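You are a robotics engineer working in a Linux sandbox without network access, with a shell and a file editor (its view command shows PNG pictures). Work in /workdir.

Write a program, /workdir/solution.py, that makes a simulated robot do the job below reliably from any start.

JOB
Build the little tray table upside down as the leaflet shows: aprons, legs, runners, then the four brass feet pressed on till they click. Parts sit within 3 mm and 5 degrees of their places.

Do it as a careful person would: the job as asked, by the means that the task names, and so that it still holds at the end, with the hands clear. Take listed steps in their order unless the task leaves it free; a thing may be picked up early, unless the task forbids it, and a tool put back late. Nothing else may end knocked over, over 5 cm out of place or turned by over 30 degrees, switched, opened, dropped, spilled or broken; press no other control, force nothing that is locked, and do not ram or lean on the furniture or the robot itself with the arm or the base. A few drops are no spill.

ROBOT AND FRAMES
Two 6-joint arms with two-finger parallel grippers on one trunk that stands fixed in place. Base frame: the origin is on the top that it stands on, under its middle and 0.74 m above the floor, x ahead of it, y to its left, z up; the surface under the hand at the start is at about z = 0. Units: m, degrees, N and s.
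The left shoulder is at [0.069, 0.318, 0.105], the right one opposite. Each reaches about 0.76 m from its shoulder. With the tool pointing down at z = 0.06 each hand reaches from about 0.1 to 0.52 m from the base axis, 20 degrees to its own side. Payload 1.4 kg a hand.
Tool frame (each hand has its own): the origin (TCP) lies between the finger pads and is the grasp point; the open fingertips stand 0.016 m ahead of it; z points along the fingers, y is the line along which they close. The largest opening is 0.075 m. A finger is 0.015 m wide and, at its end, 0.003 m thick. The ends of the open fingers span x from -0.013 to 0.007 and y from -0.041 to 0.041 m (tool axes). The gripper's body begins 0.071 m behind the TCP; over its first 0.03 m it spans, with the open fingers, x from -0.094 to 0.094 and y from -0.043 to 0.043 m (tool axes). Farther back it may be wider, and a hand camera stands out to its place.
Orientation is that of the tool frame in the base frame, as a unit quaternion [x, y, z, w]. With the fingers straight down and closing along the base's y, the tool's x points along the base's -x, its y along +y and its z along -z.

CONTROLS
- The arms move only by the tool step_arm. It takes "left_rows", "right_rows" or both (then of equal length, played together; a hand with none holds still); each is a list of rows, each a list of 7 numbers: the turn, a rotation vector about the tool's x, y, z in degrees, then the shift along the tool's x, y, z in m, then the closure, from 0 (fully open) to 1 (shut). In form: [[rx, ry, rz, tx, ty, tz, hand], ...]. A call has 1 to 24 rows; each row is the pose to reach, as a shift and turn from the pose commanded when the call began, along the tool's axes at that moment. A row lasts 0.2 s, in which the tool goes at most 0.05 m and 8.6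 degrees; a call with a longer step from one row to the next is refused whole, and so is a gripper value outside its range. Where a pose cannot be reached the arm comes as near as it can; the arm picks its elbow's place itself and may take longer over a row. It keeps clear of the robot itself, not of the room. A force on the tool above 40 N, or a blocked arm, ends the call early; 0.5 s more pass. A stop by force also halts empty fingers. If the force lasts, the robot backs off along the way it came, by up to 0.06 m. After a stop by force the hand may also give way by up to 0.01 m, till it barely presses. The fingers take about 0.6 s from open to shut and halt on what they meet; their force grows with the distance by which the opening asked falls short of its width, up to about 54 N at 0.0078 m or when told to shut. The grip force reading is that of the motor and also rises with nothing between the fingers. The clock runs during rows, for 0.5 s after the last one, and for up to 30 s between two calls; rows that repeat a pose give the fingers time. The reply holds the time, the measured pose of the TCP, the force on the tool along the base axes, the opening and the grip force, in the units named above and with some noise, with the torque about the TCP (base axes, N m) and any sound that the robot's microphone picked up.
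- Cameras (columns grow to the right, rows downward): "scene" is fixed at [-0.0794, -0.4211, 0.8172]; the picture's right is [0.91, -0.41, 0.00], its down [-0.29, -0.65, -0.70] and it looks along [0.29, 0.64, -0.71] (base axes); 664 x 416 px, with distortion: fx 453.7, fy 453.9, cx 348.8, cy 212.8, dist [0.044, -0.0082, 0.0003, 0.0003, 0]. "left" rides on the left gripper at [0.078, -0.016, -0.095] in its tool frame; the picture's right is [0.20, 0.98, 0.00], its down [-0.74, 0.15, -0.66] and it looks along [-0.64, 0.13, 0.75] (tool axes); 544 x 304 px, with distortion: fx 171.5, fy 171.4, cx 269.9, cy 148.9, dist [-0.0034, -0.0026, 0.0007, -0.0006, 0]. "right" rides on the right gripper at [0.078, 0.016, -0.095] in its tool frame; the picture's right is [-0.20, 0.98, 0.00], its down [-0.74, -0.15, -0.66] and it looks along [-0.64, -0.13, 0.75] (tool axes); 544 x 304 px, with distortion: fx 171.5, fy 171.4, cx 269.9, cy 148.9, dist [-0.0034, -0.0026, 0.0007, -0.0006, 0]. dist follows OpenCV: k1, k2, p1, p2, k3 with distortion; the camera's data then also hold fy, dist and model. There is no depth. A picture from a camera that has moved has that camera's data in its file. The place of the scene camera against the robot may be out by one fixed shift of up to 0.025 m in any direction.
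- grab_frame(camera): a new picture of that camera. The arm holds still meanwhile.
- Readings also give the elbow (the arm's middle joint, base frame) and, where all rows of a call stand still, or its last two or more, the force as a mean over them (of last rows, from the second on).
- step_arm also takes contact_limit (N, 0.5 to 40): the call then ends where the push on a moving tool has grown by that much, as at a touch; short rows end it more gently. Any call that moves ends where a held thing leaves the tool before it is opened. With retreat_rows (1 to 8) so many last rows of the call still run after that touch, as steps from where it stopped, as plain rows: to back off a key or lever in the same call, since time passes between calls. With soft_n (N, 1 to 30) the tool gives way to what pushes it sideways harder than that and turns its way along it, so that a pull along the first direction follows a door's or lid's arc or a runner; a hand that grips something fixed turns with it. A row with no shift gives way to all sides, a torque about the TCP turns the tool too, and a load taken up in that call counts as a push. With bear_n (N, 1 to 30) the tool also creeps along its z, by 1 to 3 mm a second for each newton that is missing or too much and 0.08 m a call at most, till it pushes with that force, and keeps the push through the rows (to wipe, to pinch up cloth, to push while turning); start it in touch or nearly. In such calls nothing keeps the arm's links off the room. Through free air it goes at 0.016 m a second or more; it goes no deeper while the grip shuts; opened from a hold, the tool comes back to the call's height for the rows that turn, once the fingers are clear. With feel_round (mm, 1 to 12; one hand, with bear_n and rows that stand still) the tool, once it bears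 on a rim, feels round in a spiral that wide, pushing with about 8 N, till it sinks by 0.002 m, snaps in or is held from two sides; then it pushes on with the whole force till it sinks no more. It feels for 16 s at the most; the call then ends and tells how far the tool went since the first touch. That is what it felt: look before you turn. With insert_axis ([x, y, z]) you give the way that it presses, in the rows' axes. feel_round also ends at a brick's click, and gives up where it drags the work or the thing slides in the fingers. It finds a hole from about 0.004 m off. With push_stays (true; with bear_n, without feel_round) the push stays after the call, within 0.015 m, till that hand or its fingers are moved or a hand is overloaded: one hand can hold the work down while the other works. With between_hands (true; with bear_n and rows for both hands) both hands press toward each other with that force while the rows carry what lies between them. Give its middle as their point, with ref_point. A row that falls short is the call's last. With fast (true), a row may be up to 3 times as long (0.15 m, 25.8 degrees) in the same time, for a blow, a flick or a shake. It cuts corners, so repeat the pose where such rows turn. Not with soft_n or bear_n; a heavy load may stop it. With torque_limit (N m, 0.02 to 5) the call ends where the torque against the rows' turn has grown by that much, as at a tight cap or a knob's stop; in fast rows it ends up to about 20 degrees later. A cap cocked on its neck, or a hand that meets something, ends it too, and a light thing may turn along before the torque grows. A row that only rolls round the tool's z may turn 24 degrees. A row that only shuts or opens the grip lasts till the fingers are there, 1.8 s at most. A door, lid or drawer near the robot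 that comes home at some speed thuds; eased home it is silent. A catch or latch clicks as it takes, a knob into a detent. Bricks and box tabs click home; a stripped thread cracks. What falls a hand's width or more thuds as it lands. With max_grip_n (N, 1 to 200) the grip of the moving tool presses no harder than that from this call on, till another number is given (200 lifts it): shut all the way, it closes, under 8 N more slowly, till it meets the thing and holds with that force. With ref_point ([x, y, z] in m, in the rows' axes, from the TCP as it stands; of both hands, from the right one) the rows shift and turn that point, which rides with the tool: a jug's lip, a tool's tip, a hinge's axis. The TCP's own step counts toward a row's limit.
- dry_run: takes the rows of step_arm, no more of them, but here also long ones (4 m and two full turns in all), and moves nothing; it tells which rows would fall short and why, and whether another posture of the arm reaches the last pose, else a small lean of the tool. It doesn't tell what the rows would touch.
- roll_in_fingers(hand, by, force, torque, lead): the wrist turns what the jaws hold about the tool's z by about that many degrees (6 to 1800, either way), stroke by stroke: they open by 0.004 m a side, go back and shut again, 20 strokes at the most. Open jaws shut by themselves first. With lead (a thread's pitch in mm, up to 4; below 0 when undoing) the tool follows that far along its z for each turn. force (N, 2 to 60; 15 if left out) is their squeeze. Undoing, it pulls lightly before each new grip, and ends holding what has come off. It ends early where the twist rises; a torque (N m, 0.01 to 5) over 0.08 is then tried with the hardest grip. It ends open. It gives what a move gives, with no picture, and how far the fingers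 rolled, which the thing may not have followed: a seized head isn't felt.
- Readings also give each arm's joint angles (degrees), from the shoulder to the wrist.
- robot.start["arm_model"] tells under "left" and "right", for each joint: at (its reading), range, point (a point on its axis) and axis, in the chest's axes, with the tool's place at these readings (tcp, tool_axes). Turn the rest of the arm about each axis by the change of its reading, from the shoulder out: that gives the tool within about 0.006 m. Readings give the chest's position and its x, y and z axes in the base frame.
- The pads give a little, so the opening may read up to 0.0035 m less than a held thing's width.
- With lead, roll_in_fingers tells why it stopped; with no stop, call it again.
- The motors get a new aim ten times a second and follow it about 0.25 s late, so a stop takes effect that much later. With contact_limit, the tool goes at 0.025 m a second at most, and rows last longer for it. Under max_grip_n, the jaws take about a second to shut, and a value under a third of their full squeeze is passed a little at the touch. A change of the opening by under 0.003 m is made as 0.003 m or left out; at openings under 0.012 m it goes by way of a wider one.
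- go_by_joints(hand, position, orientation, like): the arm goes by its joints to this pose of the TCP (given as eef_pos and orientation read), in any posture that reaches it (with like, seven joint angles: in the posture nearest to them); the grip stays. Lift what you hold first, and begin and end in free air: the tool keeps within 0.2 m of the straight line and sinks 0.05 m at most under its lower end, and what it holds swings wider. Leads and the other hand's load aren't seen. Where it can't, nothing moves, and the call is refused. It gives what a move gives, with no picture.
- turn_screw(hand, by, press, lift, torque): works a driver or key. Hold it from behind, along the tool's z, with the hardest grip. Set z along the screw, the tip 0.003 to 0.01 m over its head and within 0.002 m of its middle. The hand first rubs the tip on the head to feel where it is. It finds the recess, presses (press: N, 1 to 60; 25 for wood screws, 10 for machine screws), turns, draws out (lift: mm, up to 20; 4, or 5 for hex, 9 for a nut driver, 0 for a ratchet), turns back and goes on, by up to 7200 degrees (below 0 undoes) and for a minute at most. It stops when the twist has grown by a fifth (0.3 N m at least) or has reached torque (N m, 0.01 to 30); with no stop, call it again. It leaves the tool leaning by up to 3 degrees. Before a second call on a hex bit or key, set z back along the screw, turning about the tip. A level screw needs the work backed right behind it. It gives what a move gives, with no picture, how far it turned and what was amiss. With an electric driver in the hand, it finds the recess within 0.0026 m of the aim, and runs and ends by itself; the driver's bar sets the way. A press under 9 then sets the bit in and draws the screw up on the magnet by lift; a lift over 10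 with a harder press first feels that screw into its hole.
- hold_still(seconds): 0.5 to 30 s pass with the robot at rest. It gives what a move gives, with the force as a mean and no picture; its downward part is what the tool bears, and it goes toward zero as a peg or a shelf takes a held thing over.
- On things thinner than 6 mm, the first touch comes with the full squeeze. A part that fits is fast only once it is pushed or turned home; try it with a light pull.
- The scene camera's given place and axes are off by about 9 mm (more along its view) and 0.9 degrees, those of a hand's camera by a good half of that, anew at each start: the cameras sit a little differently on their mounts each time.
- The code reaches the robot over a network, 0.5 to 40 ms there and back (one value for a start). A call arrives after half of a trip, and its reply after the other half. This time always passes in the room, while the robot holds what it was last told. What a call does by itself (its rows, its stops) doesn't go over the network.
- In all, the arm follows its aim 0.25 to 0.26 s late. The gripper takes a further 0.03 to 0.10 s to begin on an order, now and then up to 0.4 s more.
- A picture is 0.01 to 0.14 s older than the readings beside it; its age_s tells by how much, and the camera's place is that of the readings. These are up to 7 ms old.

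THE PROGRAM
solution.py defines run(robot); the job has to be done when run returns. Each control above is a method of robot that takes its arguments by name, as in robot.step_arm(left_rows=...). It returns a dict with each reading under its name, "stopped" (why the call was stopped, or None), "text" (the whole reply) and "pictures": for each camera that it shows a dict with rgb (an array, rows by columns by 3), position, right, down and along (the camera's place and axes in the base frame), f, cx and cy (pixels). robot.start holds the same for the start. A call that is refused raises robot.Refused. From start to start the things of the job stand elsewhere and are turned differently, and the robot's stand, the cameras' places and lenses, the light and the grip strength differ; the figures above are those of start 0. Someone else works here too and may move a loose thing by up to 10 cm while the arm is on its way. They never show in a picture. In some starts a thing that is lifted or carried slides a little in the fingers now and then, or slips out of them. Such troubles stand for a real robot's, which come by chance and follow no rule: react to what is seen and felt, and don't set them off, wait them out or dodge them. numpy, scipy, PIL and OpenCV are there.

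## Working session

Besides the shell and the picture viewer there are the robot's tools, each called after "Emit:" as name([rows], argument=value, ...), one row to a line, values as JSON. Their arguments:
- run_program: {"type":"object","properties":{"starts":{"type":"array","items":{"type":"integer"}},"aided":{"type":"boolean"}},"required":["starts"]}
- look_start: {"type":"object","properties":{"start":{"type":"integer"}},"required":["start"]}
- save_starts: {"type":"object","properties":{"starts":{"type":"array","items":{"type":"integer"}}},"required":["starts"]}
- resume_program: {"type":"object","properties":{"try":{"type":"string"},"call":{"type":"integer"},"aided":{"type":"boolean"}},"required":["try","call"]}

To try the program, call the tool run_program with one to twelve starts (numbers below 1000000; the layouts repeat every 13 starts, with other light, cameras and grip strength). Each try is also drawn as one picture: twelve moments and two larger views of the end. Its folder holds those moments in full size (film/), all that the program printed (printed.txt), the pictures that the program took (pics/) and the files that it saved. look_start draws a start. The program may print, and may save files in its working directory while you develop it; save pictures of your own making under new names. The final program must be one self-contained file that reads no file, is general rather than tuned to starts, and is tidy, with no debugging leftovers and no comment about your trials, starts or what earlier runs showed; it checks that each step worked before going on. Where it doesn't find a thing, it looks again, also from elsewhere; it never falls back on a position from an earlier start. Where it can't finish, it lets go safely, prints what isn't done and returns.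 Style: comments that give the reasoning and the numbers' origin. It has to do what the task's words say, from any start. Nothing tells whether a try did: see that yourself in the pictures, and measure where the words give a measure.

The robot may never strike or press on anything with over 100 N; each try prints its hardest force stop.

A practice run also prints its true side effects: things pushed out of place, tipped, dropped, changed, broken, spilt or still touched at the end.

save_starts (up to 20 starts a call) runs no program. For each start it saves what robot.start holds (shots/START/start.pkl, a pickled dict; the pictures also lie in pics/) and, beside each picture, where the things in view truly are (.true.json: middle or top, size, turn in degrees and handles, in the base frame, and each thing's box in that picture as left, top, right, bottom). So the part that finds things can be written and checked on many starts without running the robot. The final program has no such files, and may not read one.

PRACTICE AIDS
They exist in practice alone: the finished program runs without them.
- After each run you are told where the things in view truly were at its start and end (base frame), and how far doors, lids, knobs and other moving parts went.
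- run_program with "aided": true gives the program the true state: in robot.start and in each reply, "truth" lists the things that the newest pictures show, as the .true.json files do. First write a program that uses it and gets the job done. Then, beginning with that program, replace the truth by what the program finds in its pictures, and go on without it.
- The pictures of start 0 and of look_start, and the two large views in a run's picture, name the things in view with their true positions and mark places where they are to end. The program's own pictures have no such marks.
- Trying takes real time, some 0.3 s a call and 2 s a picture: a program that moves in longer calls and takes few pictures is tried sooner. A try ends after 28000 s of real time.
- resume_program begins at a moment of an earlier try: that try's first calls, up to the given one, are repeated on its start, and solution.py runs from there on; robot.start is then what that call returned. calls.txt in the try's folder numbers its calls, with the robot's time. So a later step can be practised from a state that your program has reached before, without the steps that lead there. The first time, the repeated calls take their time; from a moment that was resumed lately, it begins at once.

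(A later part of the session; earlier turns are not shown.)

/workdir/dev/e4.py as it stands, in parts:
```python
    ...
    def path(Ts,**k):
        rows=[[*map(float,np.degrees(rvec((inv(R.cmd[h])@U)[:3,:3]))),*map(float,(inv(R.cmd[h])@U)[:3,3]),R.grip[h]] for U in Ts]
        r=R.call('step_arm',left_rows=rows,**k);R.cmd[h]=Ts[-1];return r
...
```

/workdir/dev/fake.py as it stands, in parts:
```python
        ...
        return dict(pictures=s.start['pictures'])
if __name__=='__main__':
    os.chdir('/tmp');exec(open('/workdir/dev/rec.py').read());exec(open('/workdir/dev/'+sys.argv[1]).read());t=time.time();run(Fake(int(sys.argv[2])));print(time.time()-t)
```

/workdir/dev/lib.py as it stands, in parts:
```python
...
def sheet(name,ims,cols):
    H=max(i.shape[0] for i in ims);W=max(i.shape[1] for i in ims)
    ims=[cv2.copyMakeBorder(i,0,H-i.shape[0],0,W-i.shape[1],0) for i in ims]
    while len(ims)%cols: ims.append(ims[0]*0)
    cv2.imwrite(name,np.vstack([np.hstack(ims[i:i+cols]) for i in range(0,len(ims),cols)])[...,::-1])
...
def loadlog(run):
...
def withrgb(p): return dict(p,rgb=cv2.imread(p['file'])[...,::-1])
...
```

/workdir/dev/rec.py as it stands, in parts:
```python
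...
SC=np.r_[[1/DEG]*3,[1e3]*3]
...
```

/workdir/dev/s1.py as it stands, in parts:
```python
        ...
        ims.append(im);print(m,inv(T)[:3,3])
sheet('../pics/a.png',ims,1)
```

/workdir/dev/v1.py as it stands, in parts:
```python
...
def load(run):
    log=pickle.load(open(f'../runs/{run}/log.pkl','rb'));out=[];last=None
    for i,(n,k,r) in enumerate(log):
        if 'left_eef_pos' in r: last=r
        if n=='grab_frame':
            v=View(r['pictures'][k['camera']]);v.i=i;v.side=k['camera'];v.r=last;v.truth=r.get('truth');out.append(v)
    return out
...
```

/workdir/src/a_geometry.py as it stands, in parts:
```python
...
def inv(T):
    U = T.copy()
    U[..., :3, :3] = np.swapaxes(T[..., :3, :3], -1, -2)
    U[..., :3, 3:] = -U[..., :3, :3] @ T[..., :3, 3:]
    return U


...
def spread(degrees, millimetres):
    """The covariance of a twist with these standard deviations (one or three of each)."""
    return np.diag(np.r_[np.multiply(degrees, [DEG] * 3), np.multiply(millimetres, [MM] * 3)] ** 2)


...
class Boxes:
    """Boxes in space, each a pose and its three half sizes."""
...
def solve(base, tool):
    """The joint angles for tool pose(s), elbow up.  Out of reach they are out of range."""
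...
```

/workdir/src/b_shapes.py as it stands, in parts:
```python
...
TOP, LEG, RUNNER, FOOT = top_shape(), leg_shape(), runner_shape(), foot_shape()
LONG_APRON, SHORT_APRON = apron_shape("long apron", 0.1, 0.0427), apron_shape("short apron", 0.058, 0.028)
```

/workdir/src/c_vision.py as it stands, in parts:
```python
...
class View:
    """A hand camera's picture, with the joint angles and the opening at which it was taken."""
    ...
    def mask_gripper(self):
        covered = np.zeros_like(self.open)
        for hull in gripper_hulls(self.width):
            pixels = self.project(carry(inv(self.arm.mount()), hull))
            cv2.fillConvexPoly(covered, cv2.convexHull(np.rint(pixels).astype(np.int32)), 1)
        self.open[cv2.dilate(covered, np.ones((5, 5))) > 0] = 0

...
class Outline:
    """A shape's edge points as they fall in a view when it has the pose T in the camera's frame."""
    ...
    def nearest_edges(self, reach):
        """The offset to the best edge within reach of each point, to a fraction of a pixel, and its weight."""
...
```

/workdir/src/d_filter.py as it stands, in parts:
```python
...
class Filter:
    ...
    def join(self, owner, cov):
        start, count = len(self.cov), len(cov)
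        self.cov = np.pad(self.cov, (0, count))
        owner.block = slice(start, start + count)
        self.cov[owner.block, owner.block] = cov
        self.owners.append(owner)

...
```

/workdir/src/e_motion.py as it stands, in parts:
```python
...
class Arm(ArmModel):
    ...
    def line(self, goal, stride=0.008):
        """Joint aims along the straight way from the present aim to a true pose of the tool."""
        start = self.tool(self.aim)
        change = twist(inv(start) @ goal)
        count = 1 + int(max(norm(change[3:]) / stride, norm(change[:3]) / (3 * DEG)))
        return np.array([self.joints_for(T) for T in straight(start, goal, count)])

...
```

View /workdir/pics/a.png

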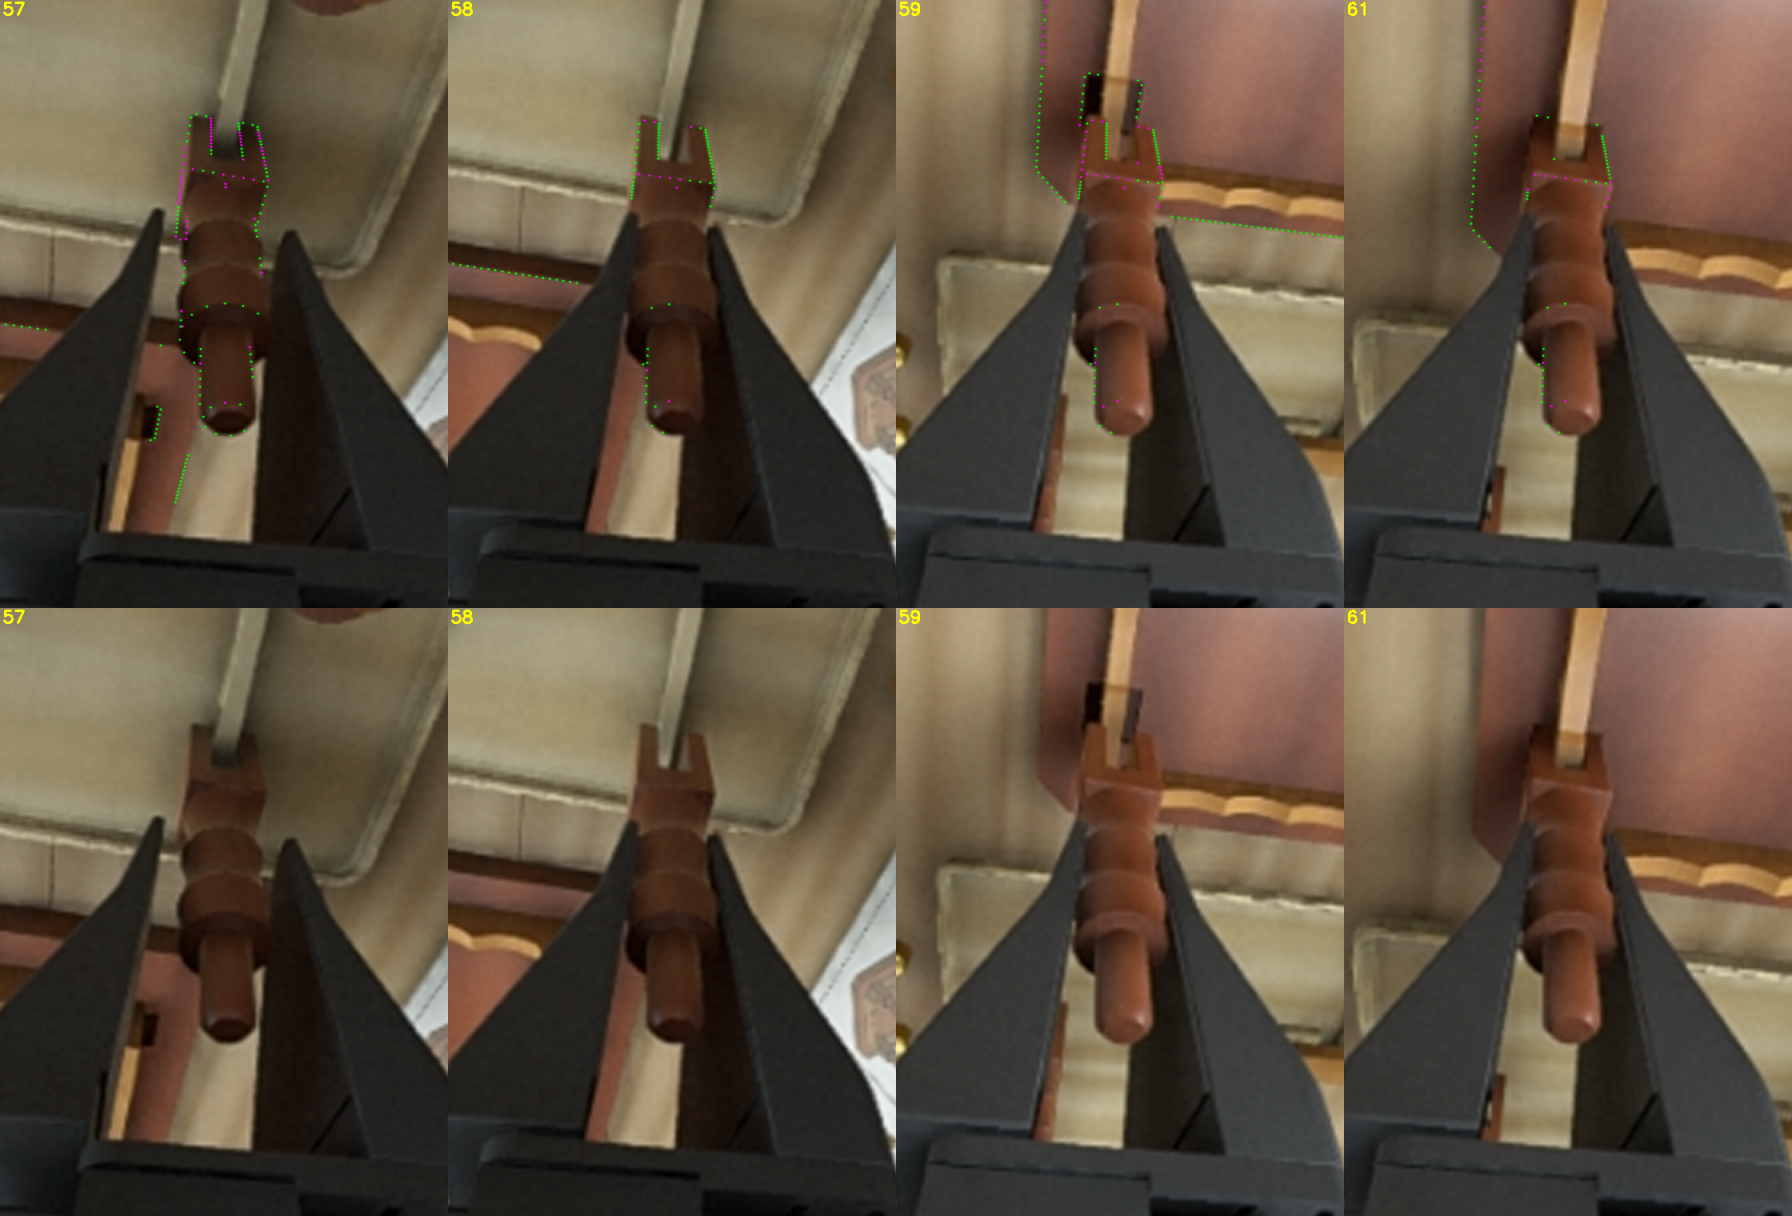

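```bash
cd /workdir/dev && cat >> lib.py <<'EOF'
SHAPES={s.name:s for s in (TOP,LEG,RUNNER,FOOT,LONG_APRON,SHORT_APRON)}
def stream(path):
    f=open(path,'rb')
    while True:
        try:yield pickle.load(f)
        except EOFError:return
class FixedArm:
    def __init__(s,mount):s.side='left';s.nominal_mount=s.m=mount
    def mount(s):return s.m
def inputs(run,want=lambda d:True):
    log=loadlog(run);P=[p for n,k,r in log if n=='grab_frame' for c,p in r['pictures'].items() if c!='scene'];last=None
    for d in stream(f'../runs/{run}/inputs.pkl'):
        if not want(d):continue
        if last!=d['view']:
            v=View(withrgb(P[d['view']-1]),FixedArm(d['mount']),d['width']);v.mask_gripper();last=d['view'];v.number=last
        d['shape']=SHAPES[d['name']];d['hiders']=Boxes([(np.float64(a),b) for a,b in d['hiders']]);yield v,d
RUNS=lambda p:sorted(os.path.basename(x) for x in glob.glob(f'../runs/{p}*'))
EOF
cat > r1.py <<'EOF'
# mean outward residual of silhouette edges, with a free dilation
from lib import *
for run in RUNS('013'):
    out={}
    for v,d in inputs(run,lambda d:not d['loose'] and d['quality']>.15):
        o=Outline(v,d['shape'],d['pose'],d['hiders'])
        if len(o)<12:continue
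        off,w=o.nearest_edges(2);sil=(o.rule==d['shape'].colour).all(1)
        J=np.c_[o.jacobian,sil];I=np.zeros((7,7));I[:6,:6]=np.linalg.inv(d['cov']+spread(.1,.5));I[6,6]=1/1.5**2;x=np.zeros(7)
        for tol in (1.5,1,.7,.5):
            W=w/(1+((off-J@x)/tol)**2)**2/.3**2;H=(J.T*W)@J+I;x=np.linalg.solve(H,(J.T*W)@off)
        sd=np.sqrt(np.linalg.inv(H)[6,6])
        if sd<.12:out.setdefault((d['name'],d['parent']=='Arm',v.lens[0]),[]).append(x[6])
    print(run,' | '.join('%s%s %.0f: %.2f±%.2f(%d)'%(k[0][:6],'*'*k[1],k[2]*10%10,np.median(x),np.std(x),len(x)) for k,x in sorted(out.items())))
EOF
python r1.py
```

```text
013_start13 foot 5: -0.15±0.14(12) | leg 5: 0.21±0.25(16) | leg* 5: -0.14±0.17(12) | long a 5: -0.40±0.28(7) | long a* 5: -0.05±0.05(6) | runner 5: -0.09±0.05(8) | runner* 5: -0.01±0.05(7) | short  5: -0.34±0.22(12) | short * 5: -0.17±0.04(2) | top 5: -0.00±0.15(27)
013_start14 long a 5: -0.60±0.00(1) | top 5: -0.08±0.00(1)
013_start15 leg 5: -0.11±0.25(7) | leg* 5: -0.21±0.09(17) | long a 5: -0.17±0.07(7) | long a* 5: -0.24±0.06(4) | short  5: -0.17±0.21(8) | short * 5: -0.14±0.28(5) | top 5: 0.01±0.09(26)
013_start18 leg 5: -0.03±0.11(3) | leg* 5: -0.14±0.12(2) | long a 5: -0.09±0.14(8) | long a* 5: -0.06±0.13(5) | short  5: 0.05±0.20(8) | short * 5: -0.25±0.05(6) | top 5: -0.01±0.09(21)
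013_start19 foot 5: -0.24±0.16(3) | foot* 5: -0.18±0.00(1) | leg 5: 0.03±0.15(20) | leg* 5: -0.09±0.16(16) | long a 5: -0.12±0.10(6) | long a* 5: -0.06±0.00(1) | runner 5: -0.10±0.13(8) | runner* 5: -0.15±0.18(8) | short  5: 0.23±0.22(8) | short * 5: -0.16±0.28(5) | top 5: 0.03±0.13(30)
013_start22 foot 5: -0.08±0.06(12) | foot* 5: -0.07±0.03(2) | leg 5: -0.12±0.14(16) | leg* 5: -0.21±0.15(13) | long a 5: -0.06±0.07(6) | long a* 5: -0.19±0.15(10) | runner 5: -0.15±0.15(8) | runner* 5: -0.16±0.14(8) | short  5: -0.08±0.18(8) | short * 5: -0.22±0.03(7) | top 5: -0.05±0.05(34)
```

```bash
cd /workdir/dev && cat > r2.py <<'EOF'
from lib import *
def zoom(v,o,sc=9,half=(30,45),text='',sup=None,centre=None):
    c=np.rint(np.median(o.pixel,0) if centre is None else centre).astype(int);x0,y0=max(0,c[0]-half[0]),max(0,c[1]-half[1])
    im=np.clip(v.rgb[y0:y0+2*half[1],x0:x0+2*half[0]],0,255);im=(255*(im/max(im.max(),1))**.7).astype(np.uint8);im=cv2.resize(im,None,fx=sc,fy=sc,interpolation=cv2.INTER_CUBIC)
    off,w=o.nearest_edges(2)
    for p,n,a,b in zip(o.pixel,o.normal,off,w):
        f=lambda p:tuple(((p-(x0,y0)+.5)*sc*16-8).astype(int))
        cv2.circle(im,f(p),24,(0,255,255),-1,cv2.LINE_AA,4)
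        if b>.3:cv2.line(im,f(p),f(p+n*a),(255,0,255),1,cv2.LINE_AA,4)
    cv2.putText(im,text,(3,18),0,.6,(255,255,0),2);return im
if __name__=='__main__':
  ims=[]
  for a in sys.argv[1:]:
    run,n,name=a.split(':')
    for v,d in inputs(run,lambda d:d['view']==int(n) and d['name'].startswith(name)):
        ims.append(zoom(v,Outline(v,d['shape'],d['pose'],d['hiders']),text=f"{a[4:]} {d['loose']} {d['quality']:.2f}"))
  sheet('../pics/a.png',ims,4)
EOF
python r2.py 013_start18:57:leg 013_start18:58:leg
```

```text
(no output)
```

View /workdir/pics/a.png

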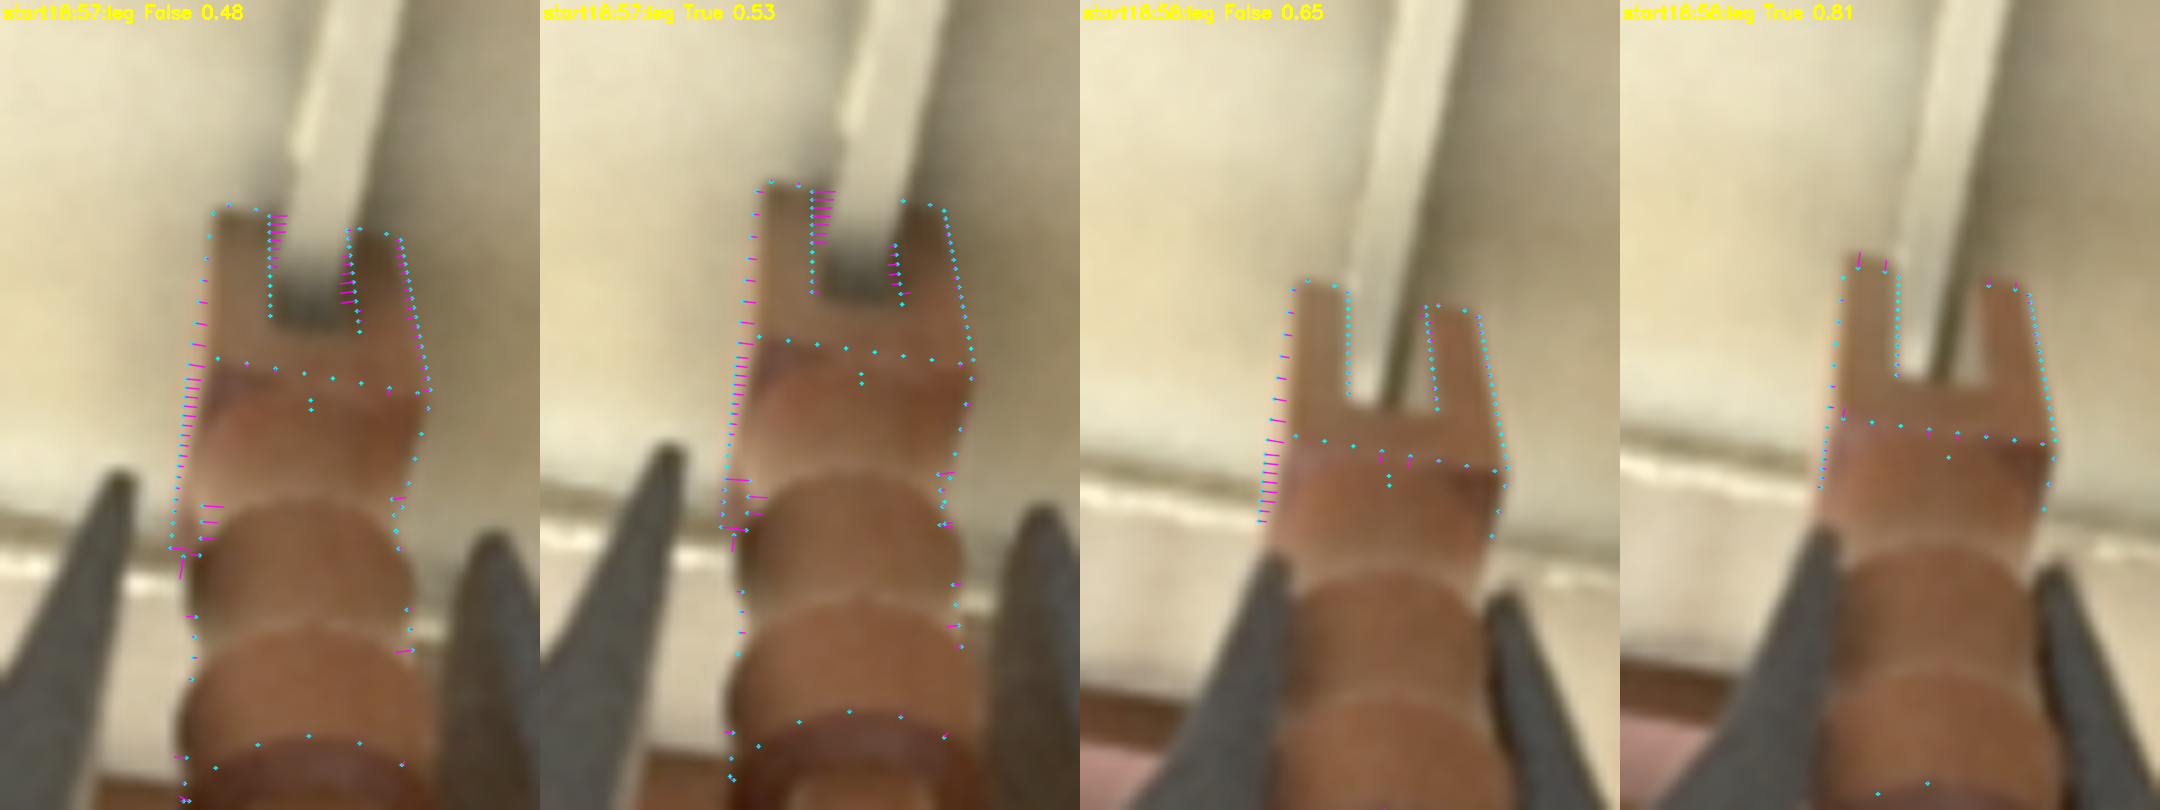

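```bash
cd /workdir/dev && cat > t.py <<'EOF'
from r2 import *
ims=[]
for a in sys.argv[1:]:
    run,n,name=a.split(':')
    for v,d in inputs(run,lambda d:d['view']==int(n) and d['name'].startswith(name) and not d['loose']):
        o=Outline(v,d['shape'],d['pose'],d['hiders']);ims.append(zoom(v,o,6,(35,85),text=f"{a[4:]} {d['loose']} {d['quality']:.2f}",centre=(o.pixel.min(0)+o.pixel.max(0))/2))
        print(np.sqrt(np.diag(d['cov']))*SC)
sheet('../pics/a.png',ims,4)
EOF
python t.py 013_start14:21:long 013_start13:21:long 013_start13:22:long 013_start15:21:long
```

```text
[0.1547 0.135  0.1815 0.7421 0.5458 0.5178]
[0.1503 0.1618 0.2201 0.9401 1.0512 0.8137]
[0.1428 0.1505 0.1737 0.7488 0.8169 0.6645]
[0.1486 0.138  0.1797 0.7883 0.7502 0.404 ]
```

View /workdir/pics/a.png

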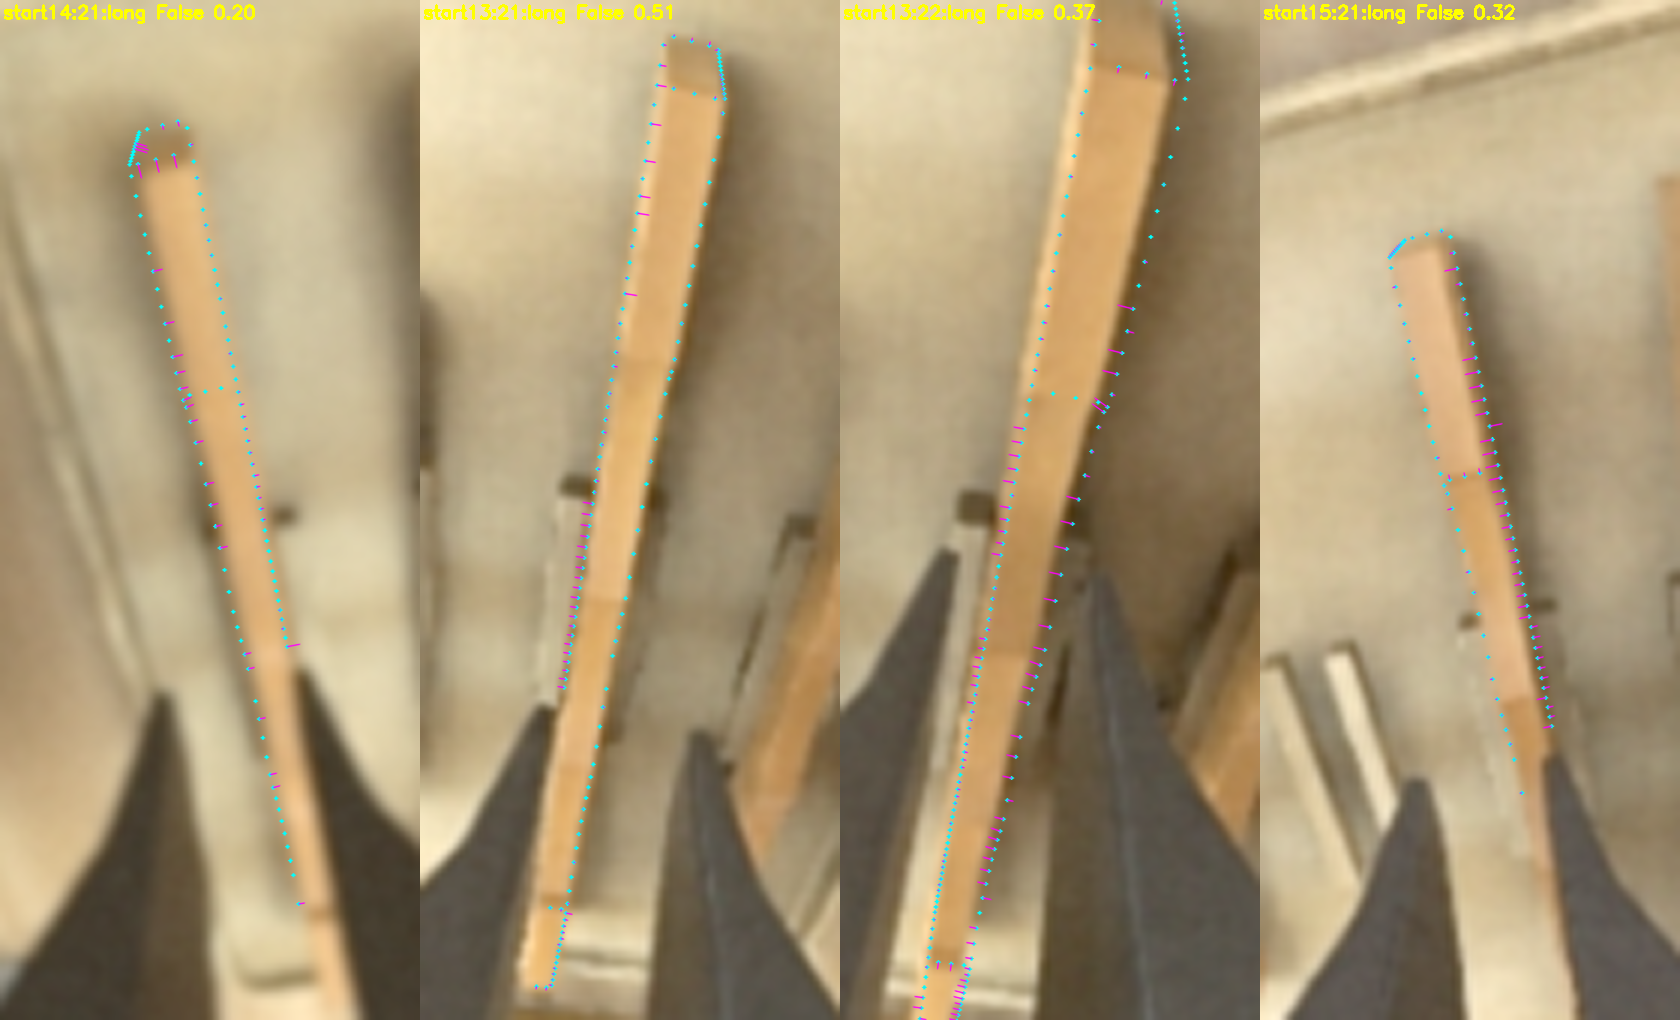

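```bash
cd /workdir/runs && grep -H "MOVED" 013_start*/log.txt | cut -c5-120 | sed 's/log.txt: *//' ; grep -h "released\|MOVE " 013_start22/log.txt | cut -c1-140; awk '/MOVE leg/{p++} p==2' 013_start15/log.txt | grep -v "pic\|fit top" | cut -c1-110 | head -24
```

```text
start13/fit long apron held 59 q0.64 s0.4 MOVED  [-0.  -0.2 -0.   0.8  0.   0.9]
start13/fit short apron  124 q0.47 s0.5 MOVED  [-0.1  0.   0.8  0.1  1.1 -0. ]
start13/fit leg  144 q0.56 s0.6 MOVED  [-0.  -0.   1.4  0.1 -0.7 -0. ]
start13/fit foot held 16 q0.89 s0.7 MOVED  [ 2.2  1.3  0.  -0.4  0.6 -1. ]
start13/fit foot held 18 q0.69 s0.9 MOVED  [ 0.  -2.1  0.   1.4  0.1 -2. ]
start13/fit foot  12 q0.72 s0.6 MOVED  [ 0.1  0.2 -0.   1.7 -0.2  0.9]
start13/fit foot  13 q0.70 s1.5 MOVED  [-0.3 -0.2 -0.  -0.7  4.1 -1.8]
start15/fit long apron  88 q0.40 s0.6 MOVED  [ 0.  -0.   0.7 -1.6  0.3 -0. ]
start15/fit leg held 101 q0.80 s2.4 MOVED  [ 0.9 -0.6 -3.4 -0.3  1.5 -0.4]
start18/fit long apron held 80 q0.66 s1.2 MOVED  [-0.  -3.5  0.3  1.6 -0.2 -3.1]
start18/fit leg held 74 q0.81 s1.9 MOVED  [ 0.7 -0.8  2.9  1.6  1.1 -0.7]
start19/fit short apron  93 q0.55 s0.4 MOVED  [ 0.  -0.  -0.4 -0.4  0.8  0. ]
start19/fit short apron held 56 q0.69 s1.5 MOVED  [ 0.2 -3.  -0.1  1.   0.3 -2.1]
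start19/fit top  172 q0.78 s1.1 MOVED  [-0.   0.   0.2  0.1  1.6 -0.1]
start19/fit short apron  97 q0.60 s1.0 MOVED  [ 1.1  0.5 -0.4  1.2  0.2 -2.4]
start19/fit top  148 q0.84 s0.9 MOVED  [-0.   0.   0.1 -1.6 -1.3 -0. ]
start19/fit foot held 18 q0.79 s0.5 MOVED  [ 1.8 -0.   0.   0.1  0.3  0.1]
start22/fit long apron held 82 q0.73 s1.3 MOVED  [-0.2  3.2 -0.2 -1.  -0.1 -1.9]
start22/fit runner held 117 q0.54 s1.0 MOVED  [ 0.  -0.3 -0.4 -1.3 -0.2 -0.1]
start22/fit foot held 16 q0.92 s0.4 MOVED  [-1.1 -0.3  0.   0.1 -0.2 -0.8]
start22/fit foot  12 q0.79 s0.6 MOVED  [-0.  -0.2 -0.  -1.6 -1.1 -0.2]
start22/fit foot  16 q0.69 s1.4 MOVED  [-0.1 -0.1  0.  -4.3 -0.1  0.7]
  48   65.8 MOVE long apron left [ 0.3167 -0.025   0.005 ] [0.    0.066 0.011] True 0.79 [  0.    0.    0.   42.    0.  -27.5]
 100  159.7 released [   0.18    0.51 -179.89    0.28   66.17   10.46]
 101  159.7 MOVE long apron left [ 0.362  -0.0265  0.0049] [ 0.    -0.066  0.011] True 2.62 [  0.    0.    0.   42.    0.  -27.5]
 127  201.3 released [   0.11    0.85 -179.81    0.29  -66.22   10.68]
 127  201.3 MOVE short apron left [ 0.2266 -0.0219  0.005 ] [0.108 0.    0.011] True 0.82 [  0.     5.     0.    -1.39   0.   -27.96]
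 154  246.2 released [  0.32  -0.09  90.14 108.14  -0.15   9.99]
 154  246.2 MOVE short apron left [ 0.2716 -0.0237  0.005 ] [-0.108  0.     0.011] True 1.11 [  0.    0.    0.   -0.    0.  -27.5]
 179  285.2 released [   0.35   -0.13   89.96 -108.37   -0.29   10.31]
 179  285.2 MOVE leg left [0.3192 0.4779 0.005 ] [-0.082  0.066  0.011] True 0.19039964788363228 [  0.65   4.97 -14.99  -0.     0.   -73.5 ]
 204  327.9 released [  0.47  -0.37 179.76 -82.05  65.92  11.04]
 204  327.9 MOVE leg left [0.3163 0.5479 0.0049] [0.082 0.066 0.011] True 0.3174974499676505 [  7.85   0.   179.83  -0.     0.   -73.5 ]
 229  372.4 released [ -0.83   0.19 179.91  82.1   66.17  10.76]
 229  372.4 MOVE leg left [0.3133 0.6181 0.005 ] [ 0.082 -0.066  0.011] True 1.01 [ 15.69   0.   179.32  -0.     0.   -73.5 ]
 256  424.8 released [   0.63    0.05 -179.62   82.56  -65.67   10.96]
 257  424.8 MOVE leg left [0.3104 0.6883 0.005 ] [-0.082 -0.066  0.011] True 1.72 [  2.62   9.77 -29.92  -0.     0.   -73.5 ]
 282  466.8 released [  0.51  -0.09 179.72 -82.39 -66.08  10.99]
 282  466.8 MOVE runner left [0.1213 0.6074 0.0123] [0.082 0.    0.107] True 0.5924912902226821 [  0.    -5.     0.    17.39   0.   -18.46]
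 310  517.8 released [ -0.06  -0.35  90.28  82.49  -0.64 106.46]
 310  517.8 MOVE runner left [ 0.1428 -0.0692  0.0129] [-0.082  0.     0.107] True 1.02 [  7.85   0.   179.83 -17.39  -0.   -18.46]
 335  559.6 released [  0.1    0.54 -90.25 -82.88   0.1  106.3 ]
 335  559.6 MOVE foot left [0.2762 0.5959 0.005 ] [0.082 0.066 0.119] True 1.3 [  3.27  -4.26  74.95   0.36   1.35 -18.96]
 365  606.3 released [ -0.81  -6.03 164.71  82.99  68.41 116.28]
 365  606.3 MOVE foot left [0.2723 0.5621 0.005 ] [-0.082  0.066  0.119] True 1.36 [  2.62  -4.53  59.96   0.7    1.21 -18.96]
 395  651.5 released [  3.14  -5.61 149.87 -82.78  69.95 115.14]
 395  651.5 MOVE foot left [0.1941 0.6834 0.005 ] [ 0.082 -0.066  0.119] True 1.87 [  1.31  -9.94  14.96   2.68   0.72 -19.3 ]
 425  700.1 released [  0.81  -5.71 104.16  85.41 -61.96 113.69]
 425  700.1 MOVE foot left [ 0.4256  0.5337 -0.    ] [-0.082 -0.066  0.119] True 3.0 [ -2.62  -9.77 -29.92   2.41  -1.39 -19.3 ]
 455  747.4 released [  5.77  -0.75  60.31 -85.92 -62.81 115.27]
 177  289.5 MOVE leg right [0.3687 0.0402 0.005 ] [0.082 0.066 0.011] True 0.94 [ 23.49   0.   178.46  -0.    
        fit leg  146 q0.59 s3.5   [-0.   0.1  0.1 -2.7 -2.8  0.3]
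        fit leg  153 q0.55 s0.6   [-0.   0.  -0.1 -0.4 -0.3  0. ]
        fit leg  147 q0.55 s1.3   [-0.   0.   0.1 -0.9 -0.9  0.1]
        fit leg held 101 q0.80 s2.4 MOVED  [ 0.9 -0.6 -3.4 -0.3  1.5 -0.4]
        fit leg held 100 q0.59 s0.3   [ 0.  -0.1  0.   0.   0.  -0. ]
 195  329.9 read [ 0.26 -0.27 -0.03  1.44  0.68 33.77] [ 0.0827  0.1088  0.1114  0.1558 -0.0816 -0.0975]
        fit leg held 102 q0.50 s0.4   [-0.   0.   0.2  0.  -0.   0. ]
 196  329.9 seen [ 0.24 -0.26 -0.16  0.23  1.64 34.1 ] 1.69
 197  333.3 read [ 0.19 -0.27 -0.15  0.62  0.52 33.96] [-0.0095  0.2319 -0.0865  0.195  -0.0331 -0.1355]
        fit leg held 103 q0.48 s0.5   [-0.  -0.   0.2  0.1 -0.   0. ]
 198  333.3 seen [ 0.22 -0.25 -0.07  0.08  0.48 33.99] 0.5058277580778892
 199  336.6 lowered 0 [-0.08  0.16 -0.02 -0.29  0.05 27.71]
 200  340.5 down [-0.25  0.74 -0.81 -0.78  0.62  4.08]
        fit leg held 63 q0.48 s0.3   [-0.  -0.1  0.1 -0.  -0.  -0.1]
 201  340.5 seen [-0.28  0.77 -0.81 -2.35  1.15  4.28]
 202  344.1 read [ 0.4   0.03 -0.63 -0.39  1.44  8.83] [ 0.0206  0.1829  0.0119  0.079  -0.4935 -0.5513]
        fit leg held 81 q0.49 s0.2   [-0.  -0.1  0.1 -0.  -0.  -0.1]
 203  344.1 seen [ 0.37  0.   -0.56 -0.66  0.94  9.  ] 1.3
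 204  347.4 lowered 1 [-0.    0.28 -0.65  0.09  1.11  6.79]
        fit leg held 67 q0.46 s0.3   [-0.  -0.1  0.2 -0.  -0.  -0.1]
 205  347.4 seen [-0.04  0.37 -0.58 -0.94  0.95  6.95]
 206  350.9 read [ 0.3  -0.13 -0.7  -0.23  1.56  8.81] [-0.1049  0.2238 -0.0404  0.159  -0.3033 -0.5391]
        fit leg held 72 q0.48 s0.3   [-0.  -0.1  0.1  0.  -0.  -0. ]
```

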